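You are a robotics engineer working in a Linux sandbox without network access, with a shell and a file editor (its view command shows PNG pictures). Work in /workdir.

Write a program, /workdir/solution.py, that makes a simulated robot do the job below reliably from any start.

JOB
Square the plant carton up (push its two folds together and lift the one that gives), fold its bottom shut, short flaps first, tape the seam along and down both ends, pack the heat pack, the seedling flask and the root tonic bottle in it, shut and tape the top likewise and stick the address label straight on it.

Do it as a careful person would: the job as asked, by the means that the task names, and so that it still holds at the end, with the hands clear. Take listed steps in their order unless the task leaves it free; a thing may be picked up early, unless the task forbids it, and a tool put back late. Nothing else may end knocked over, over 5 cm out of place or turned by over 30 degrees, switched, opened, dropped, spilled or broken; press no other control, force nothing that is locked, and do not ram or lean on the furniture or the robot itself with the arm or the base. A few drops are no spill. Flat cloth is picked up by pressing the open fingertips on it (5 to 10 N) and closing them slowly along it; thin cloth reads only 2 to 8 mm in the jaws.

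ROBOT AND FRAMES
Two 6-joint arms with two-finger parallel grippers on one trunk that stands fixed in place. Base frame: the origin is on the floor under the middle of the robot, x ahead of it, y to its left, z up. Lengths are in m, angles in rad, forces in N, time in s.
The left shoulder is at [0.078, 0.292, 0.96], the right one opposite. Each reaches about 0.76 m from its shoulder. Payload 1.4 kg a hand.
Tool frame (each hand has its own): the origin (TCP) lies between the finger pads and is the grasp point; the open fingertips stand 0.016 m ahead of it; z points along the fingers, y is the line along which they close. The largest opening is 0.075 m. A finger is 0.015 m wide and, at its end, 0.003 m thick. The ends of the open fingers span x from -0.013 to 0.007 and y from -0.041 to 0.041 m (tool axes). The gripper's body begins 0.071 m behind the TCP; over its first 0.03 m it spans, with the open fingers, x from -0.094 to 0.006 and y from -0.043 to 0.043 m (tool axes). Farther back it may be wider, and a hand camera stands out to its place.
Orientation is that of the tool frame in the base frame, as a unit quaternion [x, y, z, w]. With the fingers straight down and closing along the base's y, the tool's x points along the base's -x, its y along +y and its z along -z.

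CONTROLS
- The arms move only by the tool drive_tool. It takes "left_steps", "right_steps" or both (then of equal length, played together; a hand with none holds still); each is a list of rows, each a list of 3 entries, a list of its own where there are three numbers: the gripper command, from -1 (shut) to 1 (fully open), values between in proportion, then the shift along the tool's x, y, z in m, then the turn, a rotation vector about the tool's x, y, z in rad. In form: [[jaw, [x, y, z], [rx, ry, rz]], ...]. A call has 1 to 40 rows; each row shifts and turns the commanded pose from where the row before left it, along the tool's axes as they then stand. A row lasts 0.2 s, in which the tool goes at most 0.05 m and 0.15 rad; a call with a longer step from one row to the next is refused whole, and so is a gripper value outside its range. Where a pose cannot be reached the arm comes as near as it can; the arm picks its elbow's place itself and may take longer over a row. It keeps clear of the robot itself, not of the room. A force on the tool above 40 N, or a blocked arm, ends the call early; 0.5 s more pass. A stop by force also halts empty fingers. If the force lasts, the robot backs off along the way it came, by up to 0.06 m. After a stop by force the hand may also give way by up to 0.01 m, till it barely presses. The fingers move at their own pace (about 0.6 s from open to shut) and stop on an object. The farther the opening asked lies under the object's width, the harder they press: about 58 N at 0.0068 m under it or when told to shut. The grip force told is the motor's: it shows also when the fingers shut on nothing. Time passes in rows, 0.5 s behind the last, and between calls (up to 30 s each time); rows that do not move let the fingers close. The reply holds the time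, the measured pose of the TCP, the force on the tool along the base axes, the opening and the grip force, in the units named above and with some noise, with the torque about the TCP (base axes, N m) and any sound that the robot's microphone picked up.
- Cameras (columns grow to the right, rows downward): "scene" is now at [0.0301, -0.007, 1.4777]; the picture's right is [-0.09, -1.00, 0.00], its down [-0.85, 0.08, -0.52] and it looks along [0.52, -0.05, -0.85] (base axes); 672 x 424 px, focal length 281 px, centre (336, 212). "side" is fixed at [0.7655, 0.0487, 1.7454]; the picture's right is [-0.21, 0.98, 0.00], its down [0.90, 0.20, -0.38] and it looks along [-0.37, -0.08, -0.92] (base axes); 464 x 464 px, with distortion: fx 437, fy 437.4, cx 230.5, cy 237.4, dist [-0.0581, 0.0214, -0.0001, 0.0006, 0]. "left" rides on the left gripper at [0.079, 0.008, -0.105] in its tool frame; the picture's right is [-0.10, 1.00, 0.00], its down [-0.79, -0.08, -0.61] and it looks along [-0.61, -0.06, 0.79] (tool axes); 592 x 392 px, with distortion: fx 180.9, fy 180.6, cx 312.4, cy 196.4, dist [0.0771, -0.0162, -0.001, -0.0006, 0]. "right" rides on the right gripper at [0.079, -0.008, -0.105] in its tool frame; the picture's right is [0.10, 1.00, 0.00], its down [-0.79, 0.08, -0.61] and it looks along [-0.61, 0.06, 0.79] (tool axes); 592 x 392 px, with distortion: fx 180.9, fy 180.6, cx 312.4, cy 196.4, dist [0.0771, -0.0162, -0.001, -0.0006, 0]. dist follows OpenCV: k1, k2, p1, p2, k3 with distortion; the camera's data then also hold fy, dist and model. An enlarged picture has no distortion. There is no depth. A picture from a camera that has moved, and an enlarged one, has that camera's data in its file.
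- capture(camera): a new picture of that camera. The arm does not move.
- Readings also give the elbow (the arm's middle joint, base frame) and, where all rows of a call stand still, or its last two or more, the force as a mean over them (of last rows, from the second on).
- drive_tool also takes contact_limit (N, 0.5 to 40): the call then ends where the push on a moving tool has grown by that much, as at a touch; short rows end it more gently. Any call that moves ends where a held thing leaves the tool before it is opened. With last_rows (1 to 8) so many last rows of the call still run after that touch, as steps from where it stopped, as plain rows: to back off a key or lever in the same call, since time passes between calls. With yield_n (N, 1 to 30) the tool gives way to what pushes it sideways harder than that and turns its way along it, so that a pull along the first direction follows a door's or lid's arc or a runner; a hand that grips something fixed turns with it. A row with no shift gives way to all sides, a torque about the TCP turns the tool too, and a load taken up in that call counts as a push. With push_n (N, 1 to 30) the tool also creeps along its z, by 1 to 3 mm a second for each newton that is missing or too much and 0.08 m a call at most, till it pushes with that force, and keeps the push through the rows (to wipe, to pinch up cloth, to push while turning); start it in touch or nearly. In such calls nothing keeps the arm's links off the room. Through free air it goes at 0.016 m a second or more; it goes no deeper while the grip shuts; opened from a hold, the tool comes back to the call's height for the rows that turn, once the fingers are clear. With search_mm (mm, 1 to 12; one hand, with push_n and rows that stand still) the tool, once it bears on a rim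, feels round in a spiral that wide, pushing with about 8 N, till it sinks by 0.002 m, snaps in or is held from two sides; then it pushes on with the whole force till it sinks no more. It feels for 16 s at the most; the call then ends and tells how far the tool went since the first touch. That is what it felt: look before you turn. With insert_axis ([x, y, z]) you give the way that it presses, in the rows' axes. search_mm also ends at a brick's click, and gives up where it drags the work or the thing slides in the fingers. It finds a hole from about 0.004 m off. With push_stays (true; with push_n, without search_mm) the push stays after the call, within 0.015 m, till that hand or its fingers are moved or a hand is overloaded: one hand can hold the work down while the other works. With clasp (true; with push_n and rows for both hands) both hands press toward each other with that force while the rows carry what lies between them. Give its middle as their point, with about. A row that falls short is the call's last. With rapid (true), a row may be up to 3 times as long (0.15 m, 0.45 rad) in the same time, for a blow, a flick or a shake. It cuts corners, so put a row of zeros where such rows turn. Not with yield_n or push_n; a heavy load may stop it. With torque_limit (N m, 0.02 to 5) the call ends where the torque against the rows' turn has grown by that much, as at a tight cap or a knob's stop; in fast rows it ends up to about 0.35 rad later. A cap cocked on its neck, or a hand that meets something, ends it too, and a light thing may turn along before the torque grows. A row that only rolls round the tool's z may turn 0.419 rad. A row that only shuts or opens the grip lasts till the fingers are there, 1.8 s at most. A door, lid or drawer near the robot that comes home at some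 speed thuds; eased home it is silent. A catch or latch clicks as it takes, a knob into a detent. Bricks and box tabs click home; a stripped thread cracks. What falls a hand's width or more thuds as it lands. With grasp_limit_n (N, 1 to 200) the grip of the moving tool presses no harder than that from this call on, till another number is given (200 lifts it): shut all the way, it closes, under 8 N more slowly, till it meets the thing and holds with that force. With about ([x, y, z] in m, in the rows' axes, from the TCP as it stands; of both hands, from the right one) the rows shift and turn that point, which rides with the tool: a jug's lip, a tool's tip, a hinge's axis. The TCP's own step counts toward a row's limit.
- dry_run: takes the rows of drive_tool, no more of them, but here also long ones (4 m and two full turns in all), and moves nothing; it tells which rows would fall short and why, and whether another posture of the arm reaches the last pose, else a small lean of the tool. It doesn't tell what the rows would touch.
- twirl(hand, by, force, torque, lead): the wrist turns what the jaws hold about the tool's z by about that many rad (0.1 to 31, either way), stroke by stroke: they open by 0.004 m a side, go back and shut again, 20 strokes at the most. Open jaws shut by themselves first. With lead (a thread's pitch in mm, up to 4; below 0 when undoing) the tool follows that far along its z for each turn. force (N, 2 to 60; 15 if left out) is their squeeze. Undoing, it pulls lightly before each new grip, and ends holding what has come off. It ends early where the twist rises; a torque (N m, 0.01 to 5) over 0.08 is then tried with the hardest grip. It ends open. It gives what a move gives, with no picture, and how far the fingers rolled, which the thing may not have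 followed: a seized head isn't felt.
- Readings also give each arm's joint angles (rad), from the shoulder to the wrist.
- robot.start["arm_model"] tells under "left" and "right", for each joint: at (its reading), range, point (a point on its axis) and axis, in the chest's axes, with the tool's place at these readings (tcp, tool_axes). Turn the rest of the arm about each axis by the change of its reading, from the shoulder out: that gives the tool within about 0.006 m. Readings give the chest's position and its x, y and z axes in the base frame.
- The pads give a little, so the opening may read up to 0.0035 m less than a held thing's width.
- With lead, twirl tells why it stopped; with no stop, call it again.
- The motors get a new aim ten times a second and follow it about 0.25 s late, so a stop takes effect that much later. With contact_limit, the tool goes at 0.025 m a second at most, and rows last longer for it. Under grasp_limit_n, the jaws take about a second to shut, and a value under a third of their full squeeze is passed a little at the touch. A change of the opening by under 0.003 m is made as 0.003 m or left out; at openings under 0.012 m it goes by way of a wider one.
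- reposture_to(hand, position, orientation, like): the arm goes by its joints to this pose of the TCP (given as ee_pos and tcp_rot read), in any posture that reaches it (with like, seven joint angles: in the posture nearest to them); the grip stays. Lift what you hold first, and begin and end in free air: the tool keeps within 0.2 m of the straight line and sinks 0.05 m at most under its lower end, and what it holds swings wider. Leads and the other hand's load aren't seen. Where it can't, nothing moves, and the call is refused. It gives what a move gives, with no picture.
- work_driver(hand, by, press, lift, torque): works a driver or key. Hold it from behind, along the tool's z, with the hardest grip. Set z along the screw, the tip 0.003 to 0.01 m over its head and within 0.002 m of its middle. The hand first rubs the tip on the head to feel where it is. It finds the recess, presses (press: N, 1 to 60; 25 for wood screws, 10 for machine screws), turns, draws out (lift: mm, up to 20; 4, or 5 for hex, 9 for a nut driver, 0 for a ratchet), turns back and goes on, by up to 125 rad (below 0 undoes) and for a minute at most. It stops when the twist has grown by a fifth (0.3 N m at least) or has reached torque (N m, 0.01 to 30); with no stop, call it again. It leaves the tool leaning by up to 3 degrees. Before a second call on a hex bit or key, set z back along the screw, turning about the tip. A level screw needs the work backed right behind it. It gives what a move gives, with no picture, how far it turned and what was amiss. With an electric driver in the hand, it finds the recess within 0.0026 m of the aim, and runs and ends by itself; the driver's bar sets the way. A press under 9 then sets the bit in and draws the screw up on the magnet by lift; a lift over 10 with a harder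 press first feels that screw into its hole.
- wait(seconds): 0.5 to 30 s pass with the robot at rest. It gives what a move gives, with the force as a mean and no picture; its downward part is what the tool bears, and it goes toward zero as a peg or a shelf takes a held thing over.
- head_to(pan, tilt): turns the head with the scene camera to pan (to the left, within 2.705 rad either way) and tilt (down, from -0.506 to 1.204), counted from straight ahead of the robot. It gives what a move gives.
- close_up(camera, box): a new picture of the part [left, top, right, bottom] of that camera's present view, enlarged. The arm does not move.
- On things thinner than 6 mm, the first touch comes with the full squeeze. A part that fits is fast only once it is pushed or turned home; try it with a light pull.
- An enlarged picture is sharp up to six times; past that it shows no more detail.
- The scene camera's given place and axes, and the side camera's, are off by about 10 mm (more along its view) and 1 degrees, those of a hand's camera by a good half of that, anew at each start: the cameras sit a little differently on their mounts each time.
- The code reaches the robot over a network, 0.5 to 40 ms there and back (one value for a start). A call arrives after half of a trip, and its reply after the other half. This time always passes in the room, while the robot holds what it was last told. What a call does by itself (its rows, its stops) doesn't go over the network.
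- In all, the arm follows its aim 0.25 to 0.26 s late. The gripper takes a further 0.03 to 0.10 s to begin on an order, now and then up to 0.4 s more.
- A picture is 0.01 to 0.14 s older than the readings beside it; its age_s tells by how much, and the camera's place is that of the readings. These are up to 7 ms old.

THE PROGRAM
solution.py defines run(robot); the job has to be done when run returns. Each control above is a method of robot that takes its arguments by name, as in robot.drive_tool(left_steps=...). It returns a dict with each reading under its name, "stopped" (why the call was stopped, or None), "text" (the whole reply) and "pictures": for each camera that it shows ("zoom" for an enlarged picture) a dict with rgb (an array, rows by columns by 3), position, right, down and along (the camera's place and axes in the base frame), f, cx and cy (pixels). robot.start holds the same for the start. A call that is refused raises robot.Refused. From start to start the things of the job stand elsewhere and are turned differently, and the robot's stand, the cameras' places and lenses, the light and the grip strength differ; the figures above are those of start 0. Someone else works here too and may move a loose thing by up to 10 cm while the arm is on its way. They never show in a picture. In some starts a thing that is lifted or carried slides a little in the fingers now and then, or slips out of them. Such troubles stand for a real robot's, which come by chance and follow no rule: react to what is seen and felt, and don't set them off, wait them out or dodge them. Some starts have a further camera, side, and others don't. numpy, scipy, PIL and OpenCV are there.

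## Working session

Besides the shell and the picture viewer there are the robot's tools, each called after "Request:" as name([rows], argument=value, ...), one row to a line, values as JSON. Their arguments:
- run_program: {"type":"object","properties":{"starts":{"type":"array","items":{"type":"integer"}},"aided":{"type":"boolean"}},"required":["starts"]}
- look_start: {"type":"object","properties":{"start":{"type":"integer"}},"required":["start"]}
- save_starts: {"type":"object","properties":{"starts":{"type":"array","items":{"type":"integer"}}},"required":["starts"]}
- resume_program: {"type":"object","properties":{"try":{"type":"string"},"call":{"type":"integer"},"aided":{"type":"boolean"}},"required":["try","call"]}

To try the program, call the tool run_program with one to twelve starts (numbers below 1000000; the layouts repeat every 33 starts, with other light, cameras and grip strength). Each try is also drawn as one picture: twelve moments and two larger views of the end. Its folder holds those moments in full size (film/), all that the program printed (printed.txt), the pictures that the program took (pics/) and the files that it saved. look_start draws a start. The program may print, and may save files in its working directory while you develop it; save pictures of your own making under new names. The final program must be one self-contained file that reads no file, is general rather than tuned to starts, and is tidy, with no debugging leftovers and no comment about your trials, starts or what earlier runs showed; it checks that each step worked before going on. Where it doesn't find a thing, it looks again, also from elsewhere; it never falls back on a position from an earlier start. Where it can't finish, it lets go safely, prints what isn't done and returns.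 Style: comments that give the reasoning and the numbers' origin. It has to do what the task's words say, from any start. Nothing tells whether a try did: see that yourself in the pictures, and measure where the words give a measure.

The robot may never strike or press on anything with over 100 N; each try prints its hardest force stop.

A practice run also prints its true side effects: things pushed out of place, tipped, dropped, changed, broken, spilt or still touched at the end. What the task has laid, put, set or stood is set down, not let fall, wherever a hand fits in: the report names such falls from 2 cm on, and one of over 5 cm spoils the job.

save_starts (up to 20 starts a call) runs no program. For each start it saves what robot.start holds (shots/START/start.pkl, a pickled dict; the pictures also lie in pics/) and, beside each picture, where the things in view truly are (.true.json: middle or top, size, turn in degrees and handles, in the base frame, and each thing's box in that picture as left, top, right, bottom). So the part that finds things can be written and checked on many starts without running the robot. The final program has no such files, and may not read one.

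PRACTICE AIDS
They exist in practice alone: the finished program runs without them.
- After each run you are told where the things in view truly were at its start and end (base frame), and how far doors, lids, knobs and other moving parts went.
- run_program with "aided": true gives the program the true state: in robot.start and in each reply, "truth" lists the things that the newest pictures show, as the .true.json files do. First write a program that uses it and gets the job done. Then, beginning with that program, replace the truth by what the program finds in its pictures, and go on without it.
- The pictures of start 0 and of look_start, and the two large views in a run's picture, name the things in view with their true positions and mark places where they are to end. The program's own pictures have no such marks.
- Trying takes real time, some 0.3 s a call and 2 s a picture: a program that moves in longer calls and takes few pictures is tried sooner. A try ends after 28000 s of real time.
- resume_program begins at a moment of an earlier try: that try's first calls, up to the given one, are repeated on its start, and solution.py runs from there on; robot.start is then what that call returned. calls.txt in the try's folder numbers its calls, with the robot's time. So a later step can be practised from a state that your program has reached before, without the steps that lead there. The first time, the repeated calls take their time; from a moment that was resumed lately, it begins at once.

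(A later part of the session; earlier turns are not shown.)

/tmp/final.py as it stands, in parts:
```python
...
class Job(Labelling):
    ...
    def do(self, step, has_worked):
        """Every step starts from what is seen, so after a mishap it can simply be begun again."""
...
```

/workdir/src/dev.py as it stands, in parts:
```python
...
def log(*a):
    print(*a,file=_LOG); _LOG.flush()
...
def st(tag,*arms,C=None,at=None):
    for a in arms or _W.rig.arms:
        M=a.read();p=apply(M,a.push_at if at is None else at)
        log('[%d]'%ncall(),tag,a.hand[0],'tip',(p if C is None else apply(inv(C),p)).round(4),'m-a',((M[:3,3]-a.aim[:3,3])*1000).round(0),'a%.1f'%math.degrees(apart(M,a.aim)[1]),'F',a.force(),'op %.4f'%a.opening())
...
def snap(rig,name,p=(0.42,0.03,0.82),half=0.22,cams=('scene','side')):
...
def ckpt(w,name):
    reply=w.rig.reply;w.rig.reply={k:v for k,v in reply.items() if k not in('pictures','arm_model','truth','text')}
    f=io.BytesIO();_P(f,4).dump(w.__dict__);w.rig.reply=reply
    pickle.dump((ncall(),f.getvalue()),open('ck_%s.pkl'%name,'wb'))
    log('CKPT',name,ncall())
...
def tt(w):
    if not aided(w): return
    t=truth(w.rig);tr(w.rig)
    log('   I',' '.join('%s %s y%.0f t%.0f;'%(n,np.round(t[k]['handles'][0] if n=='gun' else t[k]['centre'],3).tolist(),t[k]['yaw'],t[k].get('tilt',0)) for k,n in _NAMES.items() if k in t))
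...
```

```bash
cd /workdir && cat dg; ls runs/114* | head -30; cat src/b_rig.py
```

```text
#!/bin/bash
# ./dg RUN : digest of mishaps per start
for d in /workdir/runs/$(printf %03d $1)_start${2:-*}; do
echo -n "$(basename $d | cut -d_ -f2): "
grep -E "=====|MISHAP|Failed|Error|!!" $d/log.txt | grep -v "raise" | awk '/=====/{s=$2;next} {sub(/<run_path>\./,""); gsub(/stopped in /,""); gsub(/  +/," "); x=substr($0,1,70); y=x; gsub(/\[[0-9]+\]|call [0-9]+/,"",y); if(y==last){n++; printf "+"} else {if(s!=ls) printf "\n   S%s ",s; else printf " | "; printf "%s",x}; last=y; ls=s}' | cut -c1-${3:-420}
echo; done
runs/114_start158:
calls.txt
ck_0.pkl
ck_1.pkl
ck_2.pkl
ck_3.pkl
ck_4.pkl
ck_5.pkl
ck_6.pkl
ck_7.pkl
film
film.png
log.txt
pics
printed.txt
rec.pkl
s_100_step1.png
s_185_step2.png
s_263_step3.png
s_283_step4.png
s_307_step5.png
s_331_step6.png
s_350_step7.png
s_390_mishap.png
s_418_mishap.png
s_424_mishap.png
s_430_mishap.png
s_436_mishap.png
s_442_mishap.png
s_448_mishap.png

# ------------------------------------------------------------------- motion

HANDS = ("left", "right")
OPEN, SHUT, PINCH = 1.0, -1.0, -0.96       # the last leaves 0.0015 m, less than the card's thickness
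MAX_OPENING = 0.075
TIP = 0.016                                 # the fingertips' place along the tool's z
STIFFNESS = vec(80, 80, 80, 12, 12, 12)     # N m per rad: each joint's torque over its lag, from the readings
LAG = vec(0.004, 0.011, 0.009, 0.010, 0.010, 0.008)     # rad by which friction holds each joint back
MOST_GIVE = vec(0.098, 0.31)                # m and rad: a tool that stands farther short of its command counts as blocked


class Mishap(Exception):
    """A step did not work, but may do so when it is tried again from a new look."""


def jaw_for(width):
    return float(np.clip(2 * width / MAX_OPENING - 1, -1, 1))


def line(A, B, step=0.03, turn=0.12):
    """Poses from A (left out) to B, no more than step (m) and turn (rad) apart."""
    d, a = apart(A, B)
    n = max(1, math.ceil(max(d / step, a / turn) - 1e-6))
    return [blend(A, B, (i + 1) / n) for i in range(n)]


def through(A, ways, step=0.03, turn=0.12):
    out = []
    for B in ways:
        out += line(A, B, step, turn)
        A = B
    return out


class Arm:
    """One arm, steered by true tool poses in the base frame.

    The motors' readings differ from true poses by the joints' zero offsets and a shift of the whole arm.
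    The joints are soft springs with friction, so the command is the aim plus what each joint will lag by:
    its friction, the load's weight and the push that is wanted.
    """

    def __init__(self, rig, hand):
        self.rig, self.hand = rig, hand
        self.offset, self.shift = np.zeros(6), np.zeros(3)
        self.jaw = jaw_for(self.opening())
        self.weight, self.weight_at = 0.0, np.zeros(3)
        self.push_at = vec(0, 0, TIP)       # where in the tool frame a push acts
        self.load = None                    # the name of what the jaws hold
        self.told, self.told_is_sure = self.motor_pose(), True
        self.restart()

    def restart(self):
        """Aim at where the arm is, with no push, as at the start and after a stop."""
        self.aim = self.read()
        self.lead, self.trim = np.zeros(6), np.zeros(6)
        self.push = np.zeros(3)

    def confirm_told(self):
        """In free air: give the commanded pose outright, for after a stop it is only known roughly."""
        if not self.told_is_sure:
            self.rig.call("reposture_to", hand=self.hand, position=self.told[:3, 3].tolist(),
                          orientation=Rotation.from_matrix(self.told[:3, :3]).as_quat().tolist())
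            self.told_is_sure = True

    def motor_pose(self):
        reply = self.rig.reply
        return pose(reply[self.hand + "_ee_pos"], Rotation.from_quat(reply[self.hand + "_tcp_rot"]).as_matrix())

    def joints(self):
        return ik(self.hand, self.motor_pose())[0]

    def tool_at(self, q):
        return shifted(fk(self.hand, q + self.offset), self.shift)

    def read(self):
        return self.tool_at(self.joints())

    def solve(self, T):
        """The motors' angles for a true pose, and their margin to the joints' ends."""
        q, margin = ik(self.hand, shifted(T, -self.shift), self.offset)
        return q - self.offset, margin

    def margin(self, T):
        return self.solve(T)[1]

    def set_offset(self, offset, shift):
        q = self.solve(self.aim)[0]
        self.offset, self.shift = offset, shift
        self.aim = self.tool_at(q)

    def opening(self):
        return self.rig.reply[self.hand + "_opening"]

    def force(self):
        return np.array(self.rig.reply[self.hand + "_contact_force"])

    def is_squeezing(self):
        """Jaws that are told to stop just short of shut press only if something is between them."""
        return self.rig.reply[self.hand + "_gripper_force"] > 3

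    def is_empty(self):
        return self.load is None and self.jaw != PINCH

    def command(self, T, push):
        """Take T as the next aim; returns the motor pose to ask for."""
        q = self.solve(T)[0]
        change = q - self.solve(self.aim)[0]
        self.aim = T
        self.lead = np.clip(self.lead + 10 * change, -LAG, LAG)
        self.trim = self.trim * math.exp(-np.linalg.norm(change) / 0.5)     # a trim holds near its posture only
        tool, points, axes = chain(self.hand, q + self.offset)
        moment = (np.cross(apply(tool, self.push_at) - points, push)
                  + np.cross(apply(tool, self.weight_at) - points, self.weight * UP))
        give = np.sum(axes * moment, 1) / STIFFNESS
        give += self.lead + self.trim
        q = q + give / max(1.0, *(apart(tool, fk(self.hand, q + self.offset + give)) / MOST_GIVE))
        return fk(self.hand, np.clip(q, Q_LOW + 0.005, Q_HIGH - 0.005))

    def move(self, *ways, step=0.03, turn=0.12, push=None, **options):
        """Along straight lines; the push (N, base axes) changes evenly to the one given, or to none."""
        return self.rig.play({self: through(self.aim, ways, step, turn)}, {self: push}, **options)

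    def move_by(self, d, **options):
        return self.move(shifted(self.aim, d), **options)

    def arc(self, T, start=None):
        """The path to T that is straight in the joints; unlike a straight line it never leaves their range."""
        a, b = self.solve(self.aim if start is None else start)[0], self.solve(T)[0]
        fine = [self.tool_at(a + (b - a) * s) for s in np.linspace(0, 1, 21)]
        worst = np.max([apart(A, B) for A, B in zip(fine, fine[1:])], axis=0)
        n = max(1, math.ceil(20 * max(worst[0] / 0.035, worst[1] / 0.11)))
        return [self.tool_at(a + (b - a) * (i + 1) / n) for i in range(n)]

    def swing(self, T):
        return self.rig.play({self: self.arc(T)})

    def grip(self, jaw, force=None):
        self.jaw = jaw
        options = {} if force is None else {"grasp_limit_n": force}
        self.rig.play({self: [self.aim]}, {self: self.push}, **options)
        return self.opening()

    def settle(self, tolerance=0.001, tries=4):
        """In free air: trim each joint until the tool reads its aim."""
        for _ in range(tries):
            d, a = apart(self.read(), self.aim)
            if d < tolerance and a < 12 * tolerance:
                break
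            error = self.solve(self.aim)[0] - self.joints()
            off = np.abs(error) > tolerance * vec(1, 1, 1, 2, 2, 5)
            self.lead = np.where(off, 0.8 * LAG * np.sign(error), self.lead)
            self.trim = np.clip(self.trim + np.where(off, error, 0) * 0.9, -0.1, 0.1)
            aim = self.aim
            try:
                self.rig.play({self: [aim]}, {self: self.push})
            except Mishap as stop:      # a loaded arm that hardly moves can pass for blocked
                if "blocked" not in str(stop):
                    raise
                self.told = self.command(aim, self.push)
                self.confirm_told()
                break


class Rig:
    """The robot with its two arms and its last readings."""

    def __init__(self, robot):
        self.robot = robot
        self.reply = robot.start
        self.left, self.right = self.arms = [Arm(self, hand) for hand in HANDS]

    def arm(self, hand):
        return self.left if hand == "left" else self.right

    def call(self, name, **args):
        reply = getattr(self.robot, name)(**args)
        if "left_ee_pos" in reply:
            self.reply = reply
        return reply

    def play(self, paths, pushes=None, **options):
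        """Run each arm's poses, one a row, side by side; a push is one force to change to, or one for each row."""
        n, commands = max(len(p) for p in paths.values()), {}
        for arm, path in paths.items():
            push = (pushes or {}).get(arm)
            push = np.zeros(3) if push is None else np.asarray(push, float)
            pushed = push if push.ndim == 2 else np.linspace(arm.push, push, n + 1)[1:]
            commands[arm] = [arm.command(path[min(i, len(path) - 1)], pushed[i]) for i in range(n)]
            arm.push = pushed[-1]
        try:
            while n:
                held = {arm: [arm.told] * n for arm in self.arms}
                done = self.drive(commands, options)
                if self.reply["stopped"]:       # a harmless stop, after which both arms need their commands again
                    commands, done = {**held, **commands}, min(done, n - 1)
                commands, n = {arm: c[done:] for arm, c in commands.items()}, n - done
        except Mishap:
            for arm in self.arms if self.reply["stopped"] else paths:
                arm.restart()
            raise

    def drive(self, commands, options):
        """Send as many of these motor poses as one call takes, and return how many are behind us.

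        drive_tool's rows count from the commanded pose, which the robot does not tell, so it is tracked here.
        """
        poses, ends = {arm: [arm.told] for arm in commands}, []
        for goals in zip(*commands.values()):
            parts = max(len(line(p[-1], T, 0.048, 0.145)) for p, T in zip(poses.values(), goals))
            if ends and ends[-1] + parts > 40:
                break
            for p, T in zip(poses.values(), goals):
                p += [blend(p[-1], T, (k + 1) / parts) for k in range(parts)]
            ends.append(len(p) - 1)
        reply = self.call("drive_tool", **options, **{
            arm.hand + "_steps": [[arm.jaw, D[:3, 3].tolist(), rotvec(D[:3, :3]).tolist()] for D in map(np.matmul, map(inv, p), p[1:])]
            for arm, p in poses.items()})
        # A stop ends the call, and so does a row that falls short.
        stop = re.match(r"stopped in row (\d+) \((left|right)", reply["stopped"] or "")
        short = {hand: (int(row), float(d), float(a)) for hand, row, d, a in re.findall(
            r"(left|right) hand out of reach.*?row (\d+).*?short by ([\d.]+) m and ([\d.]+) rad", reply["text"])}
        row = int(stop[1]) if stop else min((s[0] for s in short.values()), default=ends[-1])
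        for arm, p in poses.items():
            arm.told = p[row]
            if arm.hand in short:
                d, a = apart(p[row - 1], p[row])
                back = short[arm.hand][1] / d if d > 0.2 * a else short[arm.hand][2] / max(a, 1e-6)
                arm.told = blend(p[row], p[row - 1], min(1.0, back))
            arm.told_is_sure &= not short
        for arm in self.arms if reply["stopped"] else ():       # a stop resets both commands to the measured poses
            arm.told, arm.told_is_sure = arm.motor_pose(), False
        # Fingers that merely lose touch with something count as having lost a held thing, too.
        if reply["stopped"] and not (stop and "held thing" in reply["stopped"] and self.arm(stop[2]).is_empty()):
            raise Mishap(reply["stopped"])
        if any(d > 0.015 or a > 0.08 for _, d, a in short.values()):
            raise Mishap("an arm was held back short of its aim")
        return max(1, sum(end <= row for end in ends))

    def move_both(self, left, right, step=0.03, turn=0.12, pushes=(None, None), **options):
        goals = dict(zip(self.arms, (left, right)))
        n = max(len(line(arm.aim, T, step, turn)) for arm, T in goals.items())
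        return self.play({arm: [blend(arm.aim, T, (i + 1) / n) for i in range(n)] for arm, T in goals.items()},
                         dict(zip(self.arms, pushes)), **options)

    def picture(self, camera, box=None):
        if box is None:
            return self.call("capture", camera=camera)["pictures"][camera]
        return self.call("close_up", camera=camera, box=[int(round(v)) for v in box])["pictures"]["zoom"]
```

```bash
cd /workdir && ./dg 114 '*' 330; for s in 163 190; do echo == $s; awk '/===== 9/,/===== 10/' runs/114_start$s/log.txt | cut -c1-170 | head -24; done
```

```text
start158: 
   S4  !! call 293 drive_tool row 3 (right hand): the held thing left the to
   S7  !! call 386 drive_tool None ['left hand out of reach, approached as f+++ | [389] MISHAP an arm was held back short of its aim | [417] MISHAP no hand finds room to slide the carton+++++

start159: 
   S1  !! call 136 drive_tool row 4 (left hand): the held thing left the too | [136] MISHAP row 4 (left hand): the held thing left the tool; the comm | [170] MISHAP the flask is not to be seen+++++

start162: 
   S2 [215] MISHAP the fingertips did not get into the carton++
   S9  !! call 591 drive_tool row 11 (left hand): the held thing left the to | [591] MISHAP row 11 (left hand): the held thing left the tool; the com
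   S10 [658] MISHAP the heat pack does not get down to its place
   S14  !! call 835 drive_tool row 7 (right hand): the held thing left the to | [835] MISHAP row 7 (right hand): the held thing left the tool; the com |  !! call 856 drive_tool row 5 (right hand): the held thing left the to | [856] MISHAP row 5 (right hand): the held thing left the tool; the com |  !! call 875 drive_tool row 12 

start163: 
   S9 [484] MISHAP the jaws missed the flap+
   S11 [571] MISHAP the jaws missed the flask | [605] MISHAP the flask is not to be seen | [632] MISHAP the flask has been moved | ValueError: matmul: Input operand 1 does not have enough dimensions (h

start177: 
   S9 [496] MISHAP the jaws missed the flap++++++

start178: 
   S4 [273] MISHAP the jaws missed the flap++++++

start181: 
   S4  !! call 286 drive_tool row 3 (right hand): the held thing left the to
   S7 [389] MISHAP the roller has left the seam | [418] MISHAP the jaws missed the flap+++++

start184: 
   S2 [226] MISHAP the fingertips did not get into the carton++
   S4  !! call 478 drive_tool row 3 (right hand): the held thing left the to
   S9 [660] MISHAP the jaws missed the flap+
   S11 [743] MISHAP the jaws missed the flask

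start186: 
   S2 [235] MISHAP the fingertips did not get into the carton
   S9 [529] MISHAP the left arm cannot reach where it has to go++++++

start190: 
   S2 [224] MISHAP the fingertips did not get into the carton
   S9 [516] MISHAP the jaws missed the flap
   S10  !! call 557 drive_tool row 8 (left hand): the held thing left the too | [557] MISHAP row 8 (left hand): the held thing left the tool; the comm | [571] MISHAP the heat pack has been moved | [600] MISHAP the heat pack is not to be seen++++

== 163
===== 9 stand it upright cpu 57
[478] pinch 1 left 10 0.02
[478] pinch 1 right 20 -0.0037903661781625575
[480] carton False [0.4981 0.0044 0.8564] 92.21665835579331 [24382] fill 0.972 off 0.0110
[484] pinch 0.07 0.0021 0.5
[484] MISHAP the jaws missed the flap
   T  [0.547, 0.071, 0.854] 88.0 88 {'Kb': 90.3, 'Kt': 1.1, 'bw': 88.5, 'Fb': 90.4, 'Ft': 0.7, 'Lb': 90.6, 'Lt': 1.3, 'lw': 91.5, 'Rt': 11.7, 'rw': 91.5}
   I heat pack [0.585, 0.306, 0.751] y0 t0; flask [0.389, 0.389, 0.779] y-146 t0; bottle [0.472, 0.388, 0.781] y-39 t0; label [0.495, -0.341, 0.815] y-109 t0;
[492] carton False [0.5437 0.     0.8564] 92.21665835579331 [30348] fill 0.934 off 0.0378
[493] see label scene [ 0.4895 -0.3407] -19.52108710071482 share 1.00 moved 0.0001
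[494] see flask scene [0.384  0.3901] 2.8495282321501474 share 1.00 moved 0.0001
[495] see bottle scene [0.466  0.3872] -9.258783506505061 share 0.91 moved 0.0000
[496] see heat pack scene [0.5801 0.3065] 1.8058407508334402 share 0.96 moved 0.0000
[496] pinch 1 left 8 0.02
[496] pinch 1 right 20 0.0017670198957552008
[498] carton False [ 0.5381 -0.0006  0.8564] 92.21665835579331 [23011] fill 0.961 off 0.0088
[502] pinch 0.07 0.0019 0.0
[502] MISHAP the jaws missed the flap
   T  [0.586, 0.075, 0.854] 86.0 88 {'Kb': 90.3, 'Kt': 1.1, 'bw': 88.4, 'Fb': 90.3, 'Ft': 0.7, 'Lb': 90.4, 'Lt': 1.3, 'lw': 91.6, 'Rt': 14.0, 'rw': 91.6}
   I heat pack [0.585, 0.306, 0.751] y0 t0; flask [0.389, 0.389, 0.779] y-146 t0; bottle [0.472, 0.388, 0.781] y-39 t0; label [0.495, -0.341, 0.815] y-109 t0;
[510] carton False [0.5775 0.0013 0.8564] 92.21665835579331 [27460] fill 0.923 off 0.0388
[511] see label scene [ 0.4895 -0.3407] -19.513350605390244 share 1.00 moved 0.0000
[512] see flask scene [0.384  0.3901] 2.854807490418226 share 1.00 moved 0.0000
[513] see bottle scene [0.466  0.3872] -9.452333251861727 share 0.91 moved 0.0000
== 190
===== 9 stand it upright cpu 64
[511] pinch 1 left 10 0.02
[511] pinch 1 right 20 0.00878191329780874
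[513] carton False [0.4919 0.0013 0.8545] 90.78426386796626 [27570] fill 0.972 off 0.0106
[516] pinch 0.07 0.0019 0.2
[516] MISHAP the jaws missed the flap
   T  [0.541, 0.075, 0.854] 89.0 89 {'Kb': 90.3, 'Kt': 0.2, 'bw': 88.5, 'Fb': 90.3, 'Ft': 1.3, 'Lb': 90.0, 'Lt': 1.2, 'lw': 91.5, 'Rt': 4.7, 'rw': 91.5}
   I heat pack [0.54, 0.343, 0.751] y5 t0; flask [0.343, 0.342, 0.779] y45 t0; bottle [0.457, 0.342, 0.781] y146 t0; label [0.391, -0.371, 0.815] y-112 t0;
[524] carton False [ 0.5387 -0.0019  0.8545] 90.78426386796626 [36074] fill 0.950 off 0.0391
[525] see label scene [ 0.3836 -0.3707] -22.513613428595292 share 0.98 moved 0.0001
[526] see flask scene [0.3385 0.3404] -0.5316919857972036 share 1.00 moved 0.0000
[527] see heat pack scene [0.5343 0.3417] 4.813404459897496 share 0.75 moved 0.0000
[528] see bottle scene [0.4518 0.3397] 2.724922910306629 share 0.74 moved 0.0001
[528] pinch 1 left 10 0.02
[528] pinch 1 right 0 0.009950579925112168
[530] carton False [ 0.5325 -0.0012  0.8545] 90.78426386796626 [26161] fill 0.971 off 0.0074
[533] pinch 0.07 0.0027 52.1
[539] carton False [0.4456 0.0238 0.7973] 90.78426386796626 [37902] fill 0.934 off 0.0144
[540] see label scene [ 0.3836 -0.3707] -22.522175709381624 share 0.98 moved 0.0000
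[541] see flask scene [0.3385 0.3404] -0.2659616973679545 share 1.00 moved 0.0000
[542] see heat pack scene [0.5343 0.3417] 4.828847100648213 share 0.75 moved 0.0000
[543] see bottle scene [0.4519 0.3397] 4.444093142855558 share 0.77 moved 0.0001
   T  [0.498, 0.085, 0.797] -37.0 90 {}
   I heat pack [0.54, 0.343, 0.751] y5 t0; flask [0.343, 0.342, 0.779] y45 t0; bottle [0.457, 0.342, 0.781] y146 t0; label [0.391, -0.371, 0.815] y-112 t0; gun [0.156, 0.
```

```bash
cd /workdir && cat src/f_carton.py; grep -n "def lean_in" -A14 src/*.py | cut -d- -f3- 
```

```text
# ---------------------------------------------------------------- the carton

END, SIDE_WALL, RIM = LENGTH / 2 + BOARD, WIDTH / 2 + BOARD, HEIGHT / 2 + BOARD / 2     # outer half sizes when shut
TOP, BOTTOM = 1, -1
FRONT, RIGHT, BACK, LEFT = range(4)
LYING = np.column_stack([EY, UP, EX])       # the carton's axes as it lies at first, its bottom toward the robot


class Carton:
    """Four walls hinged into a loop, with a flap at each end of each.

    T is its middle: x along the long walls, y from the front wall to the back wall, z toward the top flaps.
    angle is 0 when flat and a right angle when square; flaps[end] holds how far each flap is folded in.
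    """

    def __init__(self, R, xy, angle=math.pi / 2, flaps=None):
        self.angle = angle
        self.flaps = {TOP: np.zeros(4), BOTTOM: np.zeros(4)} if flaps is None else {e: f.copy() for e, f in flaps.items()}
        self.T = pose((*xy[:2], 0.0), R)
        self.T[2, 3] = TABLE - self.plates()[..., 2].min()

    def hinges(self):
        """The four creases between the walls, from the left fold round by the front wall."""
        rise = WIDTH / 2 * vec(-math.cos(self.angle), math.sin(self.angle), 0)
        return np.array([s * LENGTH / 2 * EX + r * rise for s, r in ((1, -1), (-1, -1), (-1, 1), (1, 1))])

    def plates(self):
        """The eight corners of each wall and flap."""
        hinges, out = self.hinges(), []
        for i in range(4):
            a, b = hinges[i], hinges[(i + 1) % 4]
            along = unit(b - a)
            normal = vec(-along[1], along[0], 0)
            short = BOARD * (i % 2)                     # the short flaps hinge one board lower, and are longer
            ends = np.array([a, b]) + BOARD / 2 * normal
            out.append((ends, -(HEIGHT / 2 - short) * UP, (HEIGHT - 2 * short) * UP, normal))
            for end in (TOP, BOTTOM):
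                c, s = math.cos(self.flaps[end][i]), math.sin(self.flaps[end][i])
                out.append((ends + 0.003 * np.array([along, -along]), end * (HEIGHT / 2 - short) * UP,
                            (FLAP + short) * (end * c * UP - s * normal), c * normal + end * s * UP))
        ends, start, reach, normal = (np.array(a) for a in zip(*out))
        corner = (ends[:, :, None, None] + start[:, None, None, None] + vec(0, 1)[:, None, None] * reach[:, None, None, None]
                  + vec(-1, 1)[:, None] * BOARD / 2 * normal[:, None, None, None])
        return apply(self.T, corner.reshape(12, 8, 3))

    def gaps(self, balls, but=None):
        """Each ball's distance from the nearest wall or flap, leaving out the flap but (its wall and end)."""
        plates = self.plates()
        if but is not None:
            plates = np.delete(plates, 3 * but[0] + (1 if but[1] == TOP else 2), 0)
        axes = np.stack([plates[:, i] - plates[:, 0] for i in (4, 2, 1)], 1)
        size = np.linalg.norm(axes, axis=2)
        p = np.einsum("pij,pbj->pbi", axes / size[..., None], balls[:, :3] - plates.mean(1)[:, None])
        return np.linalg.norm(np.maximum(np.abs(p) - size[:, None] / 2, 0), axis=2).min(0) - balls[:, 3]

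    def upper_end(self):
        return TOP if self.T[2, 2] > 0 else BOTTOM

    def moved(self, T):
        """The same carton with its middle at T, on the table or not."""
        other = copy.copy(self)
        other.T = T
        return other

    def changed(self, shift=(0, 0), turn=0.0, angle=0.0):
        return Carton(rot(UP, turn) @ self.T[:3, :3], self.T[:2, 3] + shift, self.angle + angle, self.flaps)

    def hull(self):
        p = apply(inv(self.T), self.plates().reshape(-1, 3))
        return Thing(self.T @ pose((p.max(0) + p.min(0)) / 2), (p.max(0) - p.min(0)) / 2)

    def as_flat(self):
        """While it lies on its front wall: the frame that it would have if it fell flat."""
        R = self.T[:3, :3] @ LYING.T
        p = apply(self.T, self.hinges()[0]) - FLAT_HALF[1] * R[:, 1]
        return pose((*p[:2], TABLE), R)


def lying(C, angle):
    """The carton opened by angle from its flat place C."""
    return Carton(C[:3, :3] @ LYING, apply(C, (0, WIDTH / 2 * (1 - math.cos(angle)), 0)), angle)


def covered(view, balls, margin):
    """The pixels that these balls may hide."""
    mask = np.zeros(view.rgb.shape[:2], np.uint8)
    depth = apply(inv(view.T), balls[:, :3])[:, 2]
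    for uv, d, r in zip(view.project(balls[:, :3]), depth, balls[:, 3]):
        if d > 0.02 and np.abs(uv).max() < 5000:
            cv2.circle(mask, (int(uv[0]), int(uv[1])), int(view.f[0] * (r + margin) / d), 1, -1)
    return mask > 0


def card_evidence(view, arms):
    """1 where the picture shows card, lit or shaded, -1 where not, and 0 where an arm may hide it or it is too dark to tell."""
    h, s, v = hsv_of(view.rgb)
    card = np.clip((s - 0.33) / 0.1, -1, 1)
    card = np.minimum(card, np.clip((16 - np.abs(h - 31)) / 4, -1, 1))
    card[v < 0.07] = 0
    card[(s > 0.76) & (v > 0.4)] = -1       # the heat pack's orange
    card[covered(view, arms, 0.03) & (card < 0)] = 0
    return card


def outline(view, plates, shrink=1):
    mask = np.zeros((int(view.size[1]) // shrink, int(view.size[0]) // shrink), np.uint8)
    for uv in view.project(plates):
        points = np.round(((uv + 0.5) / shrink - 0.5) * 16).astype(np.int32)
        cv2.fillConvexPoly(mask, cv2.convexHull(points), 1, cv2.LINE_8, 4)
    return mask


def climb(score, x, steps, rounds):
    """Pattern search: try each step both ways, then halve the steps."""
    x, steps = np.array(x, float), np.array(steps, float)
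    best = score(x)
    for _ in range(rounds):
        for _ in range(12):
            before = best
            for step in steps:
                for sign in (1, -1):
                    value = score(x + sign * step)
                    if value > best:
                        x, best = x + sign * step, value
                        break
            if best == before:
                break
        steps = steps / 2
    return x, best


def fit_carton(view, hidden, guess, shear=False, far=False):
    """The carton whose outline covers most card, the share of that outline that shows card, and its score."""
    evidence = card_evidence(view, hidden)

    def made(x):
        return guess.changed(x[:2], x[2], np.clip(x[3], -guess.angle, rad(100) - guess.angle))       # the walls spring back from more

    def scorer(shrink):
        small = cv2.resize(evidence, None, fx=1 / shrink, fy=1 / shrink, interpolation=cv2.INTER_AREA)
        return lambda x: float(small[:int(view.size[1]) // shrink, :int(view.size[0]) // shrink]
                               [outline(view, made(x).plates(), shrink) > 0].sum())

    along = guess.T[:2, 0]
    steps = [(0.01, 0, 0, 0), (0, 0.01, 0, 0), (0, 0, 0.08, 0)]
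    if shear:       # either long wall may be the one that is best seen
        steps += [(0, 0, 0, 0.1), (*(0.0075 * along), 0, 0.1), (*(-0.0075 * along), 0, 0.1)]
    starts = [np.zeros(4)]
    if far:
        starts = [vec(a, b, rad(turn), 0) for a in (0, -0.08, 0.08) for b in (0, -0.08, 0.08) for turn in (0, -55, 55)]
    coarse = scorer(1 if far else 2)
    x = max((climb(coarse, x, steps, 2) for x in starts), key=lambda r: r[1])[0]
    x, score = climb(scorer(1), x, np.array(steps) / 4, 3)
    seen = evidence[(outline(view, made(x).plates()) > 0) & (evidence != 0)]
    return made(x), (np.mean(seen > 0) if len(seen) > 300 else 0.0), score
src/d_room.py:100:def lean_in(arm, T, point=None):
    """T, tipped about point, or its own origin, toward the arm's shoulder by as little as brings it well within reach."""
    point = T[:3, 3] if point is None else point
    axis = np.cross(point - (BASE_X, SIDE[arm.hand] * BASE_Y, 0), UP)
    tipped = (turned(T, point, axis, a) for a in np.radians(np.arange(0, 42, 2)))
    return next((P for P in tipped if arm.margin(P) > 0.1), T)
```

```bash
cd /workdir && awk '/===== 4/,/===== 5/' runs/114_start178/log.txt | cut -c1-200 | grep -v "see \|^   I" | head -24;  awk '/===== 3/,/===== 4/' runs/114_start178/log.txt | cut -c1-200 | grep -v "see \|^   I" | tail -4; ls runs/114_start178/*.png | tr '\n' ' '
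```

```text
===== 4 fold the bottom's short flaps in cpu 39
[269] pinch 0 left 16 0.02
[269] pinch 0 right 18 0.02
[269] slide [0.48 0.  ] 1.5707963267948966 0.02
[271] carton False [0.5112 0.0081 0.871 ] 90.71090654301827 [40338] fill 0.894 off 0.0075
[273] pinch 0.07 0.0021 0.0
[273] MISHAP the jaws missed the flap
   T  [0.568, 0.006, 0.742] -89.0 0 {'Kb': -7.3, 'Kt': 0.0, 'bw': 92.9, 'Fb': 0.1, 'Lb': 0.1, 'Lt': 0.0, 'lw': 87.1, 'Rb': 1.4, 'Rt': -0.0, 'rw': 87.1}
[281] carton False [0.5112 0.0013 0.871 ] 90.71090654301827 [36786] fill 0.814 off 0.0006
[282] carton True [0.5119 0.0019 0.871 ] 90.71090654301827 [19409] fill 0.810 off 0.0021
[286] pinch 0 left 16 0.02
[286] pinch 0 right 18 0.02
[286] slide [0.48 0.  ] 1.5707963267948966 0.02
[288] carton False [0.5119 0.0075 0.871 ] 90.71090654301827 [41431] fill 0.893 off 0.0064
[290] pinch 0.07 0.0015 0.0
[290] MISHAP the jaws missed the flap
   T  [0.568, 0.006, 0.742] -89.0 0 {'Kb': -7.3, 'Kt': 0.0, 'bw': 92.9, 'Fb': 0.1, 'Lb': 0.1, 'Lt': 0.0, 'lw': 87.1, 'Rb': 1.4, 'Rt': -0.0, 'rw': 87.1}
[297] carton False [0.5112 0.0025 0.871 ] 90.71090654301827 [37847] fill 0.814 off 0.0018
[298] carton True [0.5119 0.0006 0.871 ] 90.71090654301827 [20054] fill 0.811 off 0.0013
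[302] pinch 0 left 16 0.02
[302] pinch 0 right 18 0.02
[302] slide [0.48 0.  ] 1.5707963267948966 0.02
[304] carton False [0.5106 0.0081 0.871 ] 90.71090654301827 [41236] fill 0.893 off 0.0091
[306] pinch 0.07 0.0021 0.1
[264] carton True [0.5119 0.0006 0.871 ] 90.71090654301827 [19030] fill 0.810 off 0.0330
   T  [0.568, 0.006, 0.742] -89.0 0 {}
CKPT 4 269
===== 4 fold the bottom's short flaps in cpu 39
runs/114_start178/film.png runs/114_start178/s_100_step1.png runs/114_start178/s_175_step2.png runs/114_start178/s_249_step3.png runs/114_start178/s_269_step4.png runs/114_start178/s_274_mishap.png runs/114_start178/s_291_mishap.png runs/114_start178/s_307_mishap.png runs/114_start178/s_325_mishap.png runs/114_start178/s_343_mishap.png runs/114_start178/s_361_mishap.png runs/114_start178/s_380_mishap.png runs/114_start178/s_381_step4.png 
```

```bash
cd /workdir && awk '/===== 3/,/===== 4/' runs/114_start178/log.txt | cut -c1-200 | grep -v "see " | tail -22; ./mont 2 600 runs/114_start178/s_249_step3.png runs/114_start178/s_274_mishap.png
```

```text
===== 3 stand it bottom up cpu 35
[249] carry 1 17 0.014748241785592971
[249] with room 0.014748241785592971 0.01674824178559297 None
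[252] carton False [0.5045 0.0998 0.8185] 90.71090654301827 [47349] fill 0.945 off 0.0013
[258] squeeze 0.006981344160032543
[263] carton False [0.5112 0.0025 0.871 ] 90.71090654301827 [36397] fill 0.815 off 0.0330
[264] carton True [0.5119 0.0006 0.871 ] 90.71090654301827 [19030] fill 0.810 off 0.0330
   T  [0.568, 0.006, 0.742] -89.0 0 {}
   I heat pack [0.59, 0.303, 0.751] y0 t0; flask [0.476, 0.345, 0.779] y-92 t0; bottle [0.396, 0.344, 0.781] y-73 t0; label [0.452, -0.314, 0.815] y-116 t0; gun [0.207, 0.623, 0.769] y-31 t0;
CKPT 4 269
===== 4 fold the bottom's short flaps in cpu 39
```

View /tmp/a.png

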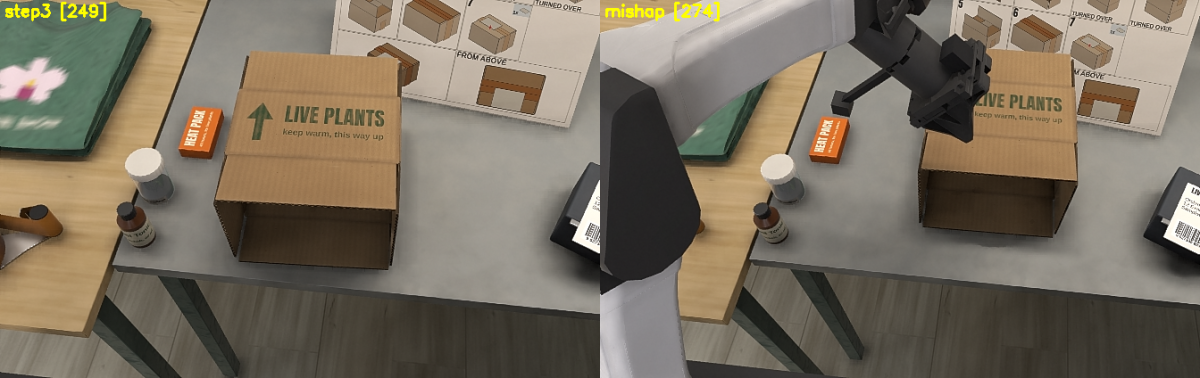

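```bash
cd /workdir && cat src/h_i_turn.py; sed -n '250,264p' runs/114_start178/calls.txt | cut -c1-200
```

```text
# ------------------------------------------------------- turning the carton over

CLASP = 7               # N from each side: ten times what the carton's weight needs
CLASP_OPENINGS = (0.05, 0.035)          # on the end walls and on the long walls
LEVEL = 0.19            # sine of the fingers' slope: steeper than 15 degrees, their tips slide on an upright wall


def carton_way(carton, axis, xy, count):
    """The carton on its way up, a quarter turn over about this axis, and down at its new place with the axis square to the robot."""
    F, lift, way = level_frame(carton, axis), 0.02, []
    for s in np.linspace(0, 1, count):
        R = rot(UP, min(1, 2 * s) * (math.pi / 2 - heading_of(carton, axis))) @ rot(F[:3, 1], s ** 1.5 * math.pi / 2)
        way.append(Carton(R @ carton.T[:3, :3], F[:2, 3] + s * (np.asarray(xy) - F[:2, 3]), carton.angle, carton.flaps))
    top = max(c.T[2, 3] for c in way) + lift
    heights = np.interp(np.linspace(0, 1, count), (0, 0.4, 0.75, 1), (way[0].T[2, 3] + lift, top, top, way[-1].T[2, 3] + lift))
    return [carton] + [c.moved(shifted(c.T, max(z - c.T[2, 3], lift) * UP)) for c, z in zip(way, heights)] + [way[-1]]


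def clasp_way(hand, cartons, axis, pitch, x, z, inward, camera_in):
    """The hand's poses with both fingertips on the wall that faces along the axis, for each of these cartons.

    The hand swivels about the line between its fingertips, to point at least that far inward and to stay near level.
    """
    s, first, way = SIDE[hand], inv(cartons[0].T) @ level_frame(cartons[0], axis), []
    for c in cartons:
        T = c.T @ first
        slope = abs((T[:3, :3] @ rot(EY, pitch))[2, 0])
        a = max(inward, math.acos(LEVEL / max(slope, LEVEL)))
        way.append(T @ tip_pose(vec(x, s * (END, SIDE_WALL)[axis], z),
                                rot(EY, pitch) @ rot(UP, -s * a) @ frame(EX, -s * camera_in * UP), TIP_CORNER[camera_in]))
    return way


def clasp_holds(axis):
    """For each spot on the two walls, the holds there. Both hands must press at the same spot, or the carton spins.

    The two fingertips stand along the wall's length where they can: that keeps the soft tube from shearing.
    """
    if axis == 1:
        return [[(rad(pitch), -0.075, 0.028, rad(inward), camera_in) for camera_in in (-1, 1) for inward in (55, 50) for pitch in (20, 15, 10, 25)]]
    return [[(rad(pitch), x, z, rad(inward), camera_in) for camera_in in (-1, 1) for inward in (60, 70, 80, 50)
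             for pitch in (0, 15, -15, -30, -45) if abs(x) + 0.026 * math.sin(rad(abs(pitch))) < 0.048]
            for x, z in ((-0.03, 0.04), (-0.02, 0.025), (-0.038, 0.05))]


class Turning(Handling):
    """The carton is carried and turned between both hands, as it is too wide for one and too light to grip hard."""

    def plan_turn(self, axis, xy, carton):
        states, best = carton_way(carton, axis, xy, 5), (-1.0, None)
        for holds in clasp_holds(axis):
            i, k, room = self.best_ways({arm: [clasp_way(arm.hand, states, axis, *hold) for hold in holds] for arm in self.rig.arms},
                                        states, dict.fromkeys(self.rig.arms, CLASP_OPENINGS[axis]), 0.015)
            note("carry", i, k, room)
            if room > best[0]:
                best = (room, (holds[i], holds[k]))
            if room > 0.012:
                break
        return best

    def turn_carton(self, axis, xy):
        xy = self.spot(xy)
        _, holds = self.with_room(partial(self.plan_turn, axis, xy))
        arms, way = self.rig.arms, carton_way(self.carton, axis, xy, 25)
        paths = {arm: clasp_way(arm.hand, way, axis, *hold) for arm, hold in zip(arms, holds)}
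        outward = {arm: [SIDE[arm.hand] * level_frame(c, axis)[:3, 1] for c in way] for arm in arms}

        def go(steps, force, away=0.0):
            return self.rig.play({arm: [shifted(paths[arm][i], away * outward[arm][i]) for i in steps] for arm in arms},
                                 {arm: [-force * outward[arm][i] for i in steps] for arm in arms})

        for arm, hold in zip(arms, holds):
            arm.jaw, arm.push_at = jaw_for(CLASP_OPENINGS[axis]), TIP_CORNER[hold[-1]]
            self.travel(arm, shifted(paths[arm][0], 0.015 * outward[arm][0] + 0.02 * UP))
        self.check_carton()
        self.set_carton(self.carton, way[-1])
        go([0, 0], 0, 0.008)
        for arm in arms:
            arm.settle(0.002)
        go([0, 0], 0)
        go([0, 0], CLASP)
        if DEBUG: DEBUG("clasped")
        go(range(14), CLASP)
        if DEBUG: DEBUG("mid")
        go(range(14, len(way) - 1), CLASP)
        if DEBUG: DEBUG("turned")
        self.rig.move_both(*(shifted(paths[arm][-1], -0.002 * UP) for arm in arms), step=0.005, pushes=[arm.push for arm in arms])
        squeeze = sum((arm.aim - arm.read())[:3, 3] @ outward[arm][-1] for arm in arms)
        note("squeeze", squeeze)
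        if squeeze > 0.03:
            raise Mishap("the carton has slipped from between the hands")
        go([-1, -1], 0)
        go([-1, -1], 0, 0.02)
        self.set_carton(way[-1])
250 352.5 s drive_tool
251 358.0 s drive_tool
252 358.0 s close_up
253 359.0 s drive_tool
254 359.9 s drive_tool
255 360.9 s drive_tool
256 364.2 s drive_tool
257 367.2 s drive_tool
258 368.8 s drive_tool
259 369.7 s drive_tool
260 370.6 s drive_tool
261 377.1 s drive_tool
262 381.9 s drive_tool
263 381.9 s close_up
264 382.1 s close_up
```

```bash
cd /workdir && cp -r src src_old16 && cat src/dev.py | sed -n 1,120p | cut -c1-220
```

```text
import pickle, sys, time as _time
np.set_printoptions(precision=4,suppress=True,linewidth=170)
_LOG=open('log.txt','w')
_REC=[]
_N0=0
_STATE=None
def ncall(): return _N0+len(_REC)
def log(*a):
    print(*a,file=_LOG); _LOG.flush()
_call=Rig.call
def _c(self,name,**args):
    r=_call(self,name,**args)
    _REC.append(dict(n=ncall()+1,name=name,args=args,aim={a.hand:a.aim for a in self.arms},told={a.hand:a.told for a in self.arms},r={k:v for k,v in r.items() if k!='pictures'},last={k:v for k,v in self.reply.items() if 
        pics={c:{a:b for a,b in p.items() if a!='rgb'} for c,p in r['pictures'].items()}))
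    if r['stopped'] or 'out of reach' in r['text']:
        log('  !! call',ncall(),name,r['stopped'],[l for l in r['text'].split('\n') if 'reach' in l])
    return r
Rig.call=_c
def st(tag,*arms,C=None,at=None):
    for a in arms or _W.rig.arms:
        M=a.read();p=apply(M,a.push_at if at is None else at)
        log('[%d]'%ncall(),tag,a.hand[0],'tip',(p if C is None else apply(inv(C),p)).round(4),'m-a',((M[:3,3]-a.aim[:3,3])*1000).round(0),'a%.1f'%math.degrees(apart(M,a.aim)[1]),'F',a.force(),'op %.4f'%a.opening())
def truth(rig,keys=None):
    for r in _REC[::-1]:
        if 'truth' in r['r']: return {t['name']:t for t in r['r']['truth']}
    return {t['name']:t for t in rig.robot.start['truth']}
def tr(rig,tag=''):
    t=truth(rig)
    c=t.get('plant carton',{})
    log('   T',tag,c.get('centre'),c.get('yaw'),c.get('tilt'),{''.join(x[0] for x in k.split()[2:]).replace('bbf','Kb').replace('btf','Kt').replace('fbf','Fb').replace('ftf','Ft').replace('lbf','Lb').replace('ltf','Lt').
def dump():
    pickle.dump(_REC,open('rec.pkl','wb'))
def zoom_at(rig,cam,p,half,name=None):
    if cam not in _W.eyes.wide: _W.eyes.wide[cam]=View(rig.picture(cam))
    v=_W.eyes.wide[cam] if cam=='side' else _W.eyes.lens(cam)
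    u=v.project(np.array(p));r=v.f[0]*half/apply(inv(v.T),p)[2];rx=r*v.size[0]/v.size[1]
    pic=rig.picture(cam,[max(0,u[0]-rx),max(0,u[1]-r),min(v.size[0],u[0]+rx),min(v.size[1],u[1]+r)])
    if name: cv2.imwrite(name+'.png',pic['rgb'][:,:,::-1])
    return pic
def snap(rig,name,p=(0.42,0.03,0.82),half=0.22,cams=('scene','side')):
    ims=[]
    for cam in cams:
        try:
            if cam in HANDS: im=rig.picture(cam)['rgb']
            else: im=zoom_at(rig,cam,p,half)['rgb']
        except Exception as e:
            log('snap',cam,e); continue
        ims.append(cv2.resize(im,(im.shape[1]*424//im.shape[0],424),interpolation=cv2.INTER_AREA))
    im=np.hstack(ims)[:,:,::-1].copy()
    cv2.putText(im,name+' [%d]'%ncall(),(5,18),0,0.6,(0,255,255),2)
    cv2.imwrite('s_%03d_%s.png'%(ncall(),name),im)
def note(*a): log('[%d]'%ncall(),*a)
_FT=find_thing;_NV=[0]
def find_thing(view,name,region,yaws=None):
    r=_FT(view,name,region,yaws)
    if (r[1]<0.75 or view.f[0]<200) and _NV[0]<40:
        _NV[0]+=1;t=truth(_W.rig) if aided(_W) else {}
        pickle.dump((view.__dict__,name,region,r,_W.places.get(name),t),open('v_%03d_%s.pkl'%(ncall(),name[:4]),'wb'))
    return r
class W: pass
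import io
class _P(pickle.Pickler):
    def persistent_id(self,o):
        if o is _W.rig.robot: return 'robot'
        if isinstance(o,type) and globals().get(o.__name__) is o and o.__name__ in _OWN: return 'c:'+o.__name__
        if isinstance(o,np.ndarray) and o.ndim==3 and o.dtype==np.uint8: return 'img'
def _load(b,robot):
    class U(pickle.Unpickler):
        def persistent_load(self,k): return robot if k=='robot' else None if k=='img' else globals()[k[2:]]
    return U(io.BytesIO(b)).load()
def ckpt(w,name):
    reply=w.rig.reply;w.rig.reply={k:v for k,v in reply.items() if k not in('pictures','arm_model','truth','text')}
    f=io.BytesIO();_P(f,4).dump(w.__dict__);w.rig.reply=reply
    pickle.dump((ncall(),f.getvalue()),open('ck_%s.pkl'%name,'wb'))
    log('CKPT',name,ncall())
_OWN=('Carton','Thing','Room','Rig','Arm','Eyes','View','Job')
def run(robot):
    global _N0
    w=Job.__new__(Job) if 'Job' in globals() else W()
    if _STATE:
        _N0,b=pickle.loads(_STATE);w.__dict__.update(_load(b,robot))
        if 'left_ee_pos' in robot.start: w.rig.reply=robot.start
    elif 'Job' in globals(): w.__init__(robot)
    else:
        w.rig=Rig(robot); w.eyes=Eyes(w.rig)
    global _W; _W=w
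    try: main(w)
    except Exception:
        import traceback; log(traceback.format_exc()); print('EXC',traceback.format_exc().strip().split(chr(10))[-1][:100])
    finally: dump()
_NAMES={'heat pack':'heat pack','seedling flask':'flask','root tonic bottle':'bottle','address label':'label','green tape gun':'gun'}
def aided(w): return 'truth' in w.rig.robot.start or any('truth' in r['r'] for r in _REC)
def tt(w):
    if not aided(w): return
    t=truth(w.rig);tr(w.rig)
    log('   I',' '.join('%s %s y%.0f t%.0f;'%(n,np.round(t[k]['handles'][0] if n=='gun' else t[k]['centre'],3).tolist(),t[k]['yaw'],t[k].get('tilt',0)) for k,n in _NAMES.items() if k in t))
Failed=Mishap
from scipy.optimize import least_squares
def joints_of(hand, reading):
    s, r = SIDE[hand], reading
    return vec(-s * r[0], r[1], r[3], r[4], s * (r[5] - math.pi / 2), -s * r[6])


def reading_of(hand, q):
    s = SIDE[hand]
    return [float(v) for v in (-s * q[0], q[1], 0.0, q[2], q[3], s * q[4] + math.pi / 2, -s * q[5])]


def on_plane(self, pixels, z):
    d = self.rays(pixels)
    return self.T[:3, 3] + d * ((z - self.T[2, 3]) / d[..., 2:])
View.on_plane=on_plane
def rays(self, pixels):
    n = (np.asarray(pixels, float) - self.c) / self.f
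    if self.dist is not None:
        n = cv2.undistortPoints(n.reshape(-1, 1, 2), np.eye(3), self.dist).reshape(n.shape)
    return np.concatenate([n, np.ones_like(n[..., :1])], -1) @ self.T[:3, :3].T

View.rays=rays
```

```bash
cd /workdir && cat > exp/deb.py <<'EOF'
def main(w):
    global DEBUG
    DEBUG=lambda tag: (snap(w.rig,tag,FOCUS,HALF,CAMS),st(tag),tt(w)) if tag in TAGS else None
    steps=w.steps();last=w.next+COUNT
    while w.next<min(len(steps),last):
        log('=====',w.next,steps[w.next][0],'cpu %.0f'%_time.process_time())
        try: w.do(*steps[w.next][1:]);w.next+=1
        finally: snap(w.rig,'step%d'%w.next,(0.46,0.12,0.8),0.27,('scene',));tt(w)
        ckpt(w,str(w.next))
FOCUS,HALF,CAMS=(0.5,0.03,0.85),0.22,('scene',)
EOF
cat > md <<'EOF'
#!/bin/bash
# ./md RUN START CKPT COUNT "tag tag" ["FOCUS,HALF,CAMS"] : dev build that runs COUNT steps from a checkpoint with snapshots
cp exp/deb.py /tmp/deb.py
echo "COUNT=$4;TAGS='$5 mishap'.split()" >> /tmp/deb.py
[ -n "$6" ] && echo "FOCUS,HALF,CAMS=$6" >> /tmp/deb.py
./mk /tmp/deb.py $1 $3 $2
EOF
chmod +x md; ./md 114 178 3 1 "clasped mid turned"
```

```text
resume try runs/114_start178 call 249
```

Request:
resume_program(try="runs/114_start178", call=249, aided=true)

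```text
start 178: the program ran to its end; ended at 386 s after 23 calls; force stops 0; side effects: none; picture: runs/115_start178/film.png
truly, at the start (base frame, m): heat pack middle [0.659, 0.208, 0.751], turned -18.0 degrees; plant carton inside top [0.439, 0.051, 0.818], turned -90.0 degrees; seedling flask middle [0.41, 0.212, 0.779], turned -101.0 degrees; root tonic bottle middle [0.545, 0.219, 0.781], turned -82.0 degrees; address label middle [0.452, -0.314, 0.815], turned -116.0 degrees; plant carton back bottom flap middle [0.395, -0.099, 0.751], turned to 0.0 degrees (shut 90.0, open 0.0); plant carton front bottom flap middle [0.395, 0.051, 0.742], turned to 0.0 degrees (shut 90.0, open 0.0); plant carton left bottom flap middle [0.399, 0.086, 0.748], turned to 0.0 degrees (shut 90.0, open 0.0); plant carton back wall middle [0.489, -0.099, 0.751], turned to 178.0 degrees (shut 90.0, open 0.0); plant carton left wall middle [0.489, 0.086, 0.748], turned to 2.0 degrees (shut 90.0, open 0.0); plant carton back top flap middle [0.582, -0.099, 0.751], turned to 0.0 degrees (shut 90.0, open 0.0); label feeder middle [0.476, -0.326, 0.777], turned -116.0 degrees; plant carton left top flap middle [0.579, 0.086, 0.748], turned to 0.0 degrees (shut 90.0, open 0.0); plant carton front top flap middle [0.583, 0.051, 0.742], turned to 0.0 degrees (shut 90.0, open 0.0)
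truly, at the end (base frame, m): plant carton middle [0.555, 0.021, 0.742], turned -88.0 degrees; heat pack middle [0.59, 0.303, 0.751], turned 0.0 degrees; plant carton inside top [0.506, 0.019, 0.818], turned -88.0 degrees; seedling flask middle [0.476, 0.345, 0.779], turned -92.0 degrees; root tonic bottle middle [0.396, 0.344, 0.781], turned -73.0 degrees; address label middle [0.452, -0.314, 0.815], turned -116.0 degrees; green tape gun middle [0.296, 0.59, 0.769], turned -31.0 degrees; label feeder middle [0.476, -0.326, 0.777], turned -116.0 degrees; pot deck middle [0.568, -0.645, 0.754], turned -2.0 degrees
truly, parts that move: plant carton back bottom flap turns from 90 (shut) to 0 (open) degrees: 0 at the start, -20.4 to 0.5 on the way, -7.3 at the end; plant carton front bottom flap turns from 90 (shut) to 0 (open) degrees: 0 at the start, -0.1 to 0.4 on the way, 0.2 at the end; plant carton left bottom flap turns from 90 (shut) to 0 (open) degrees: 0 at the start, 0 to 3.6 on the way, 1.4 at the end; plant carton back wall turns from 90 (shut) to 0 (open) degrees: 178 at the start, 45 to 178 on the way, 99.2 at the end; plant carton left wall turns from 90 (shut) to 0 (open) degrees: 2 at the start, 2 to 135 on the way, 80.8 at the end; plant carton back top flap turns from 90 (shut) to 0 (open) degrees: 0 at the start, 0 to 0 on the way, 0 at the end; plant carton left top flap turns from 90 (shut) to 0 (open) degrees: 0 at the start, 0 to 0 on the way, -0 at the end; plant carton front top flap turns from 90 (shut) to 0 (open) degrees: 0 at the start, 0 to 1.2 on the way, 1.2 at the end
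EXC TypeError: 'float' object is not subscriptable
```

```bash
cd /workdir; cut -c1-220 runs/115_start178/log.txt | tail -32; ls runs/115_start178
```

```text
[265] squeeze 0.008107755847711576
[270] carton False [0.4925 0.     0.871 ] 90.71090654301827 [35230] fill 0.806 off 0.0217
[271] carton True [0.4994 0.005  0.871 ] 90.71090654301827 [18532] fill 0.804 off 0.0240
   T  [0.555, 0.021, 0.742] -88.0 0 {}
   I heat pack [0.59, 0.303, 0.751] y0 t0; flask [0.476, 0.345, 0.779] y-92 t0; bottle [0.396, 0.344, 0.781] y-73 t0; label [0.452, -0.314, 0.815] y-116 t0; gun [0.207, 0.623, 0.769] y-31 t0;
Traceback (most recent call last):
  File "solution.py", line 2972, in run
    try: main(w)
         ~~~~^^^
  File "solution.py", line 3012, in main
    try: w.do(*steps[w.next][1:]);w.next+=1
         ~~~~^^^^^^^^^^^^^^^^^^^^
  File "solution.py", line 2809, in do
    self.look_round()
    ~~~~~~~~~~~~~~~^^
  File "solution.py", line 1501, in look_round
    self.survey()
    ~~~~~~~~~~~^^
  File "solution.py", line 1374, in survey
    self.see_thing(name)
    ~~~~~~~~~~~~~~^^^^^^
  File "solution.py", line 1338, in see_thing
    T, share = self.look_near(name, old, camera)
               ~~~~~~~~~~~~~~^^^^^^^^^^^^^^^^^^^
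  File "solution.py", line 1330, in look_near
    view = self.eyes.close(np.vstack([corners(pose(T[:3, 3]), (STRAY, STRAY)), shape_of(name, T).rim()[:, :3]]))
                                                                               ~~~~~~~~^^^^^^^^^
  File "solution.py", line 1055, in shape_of
    return Thing(T, HALF[name], name in ("flask", "bottle"))
                    ~~~~^^^^^^
TypeError: 'float' object is not subscriptable

calls.txt
film
film.png
log.txt
pics
printed.txt
rec.pkl
s_260_clasped.png
s_262_mid.png
s_264_turned.png
s_272_step3.png
solution.py
```

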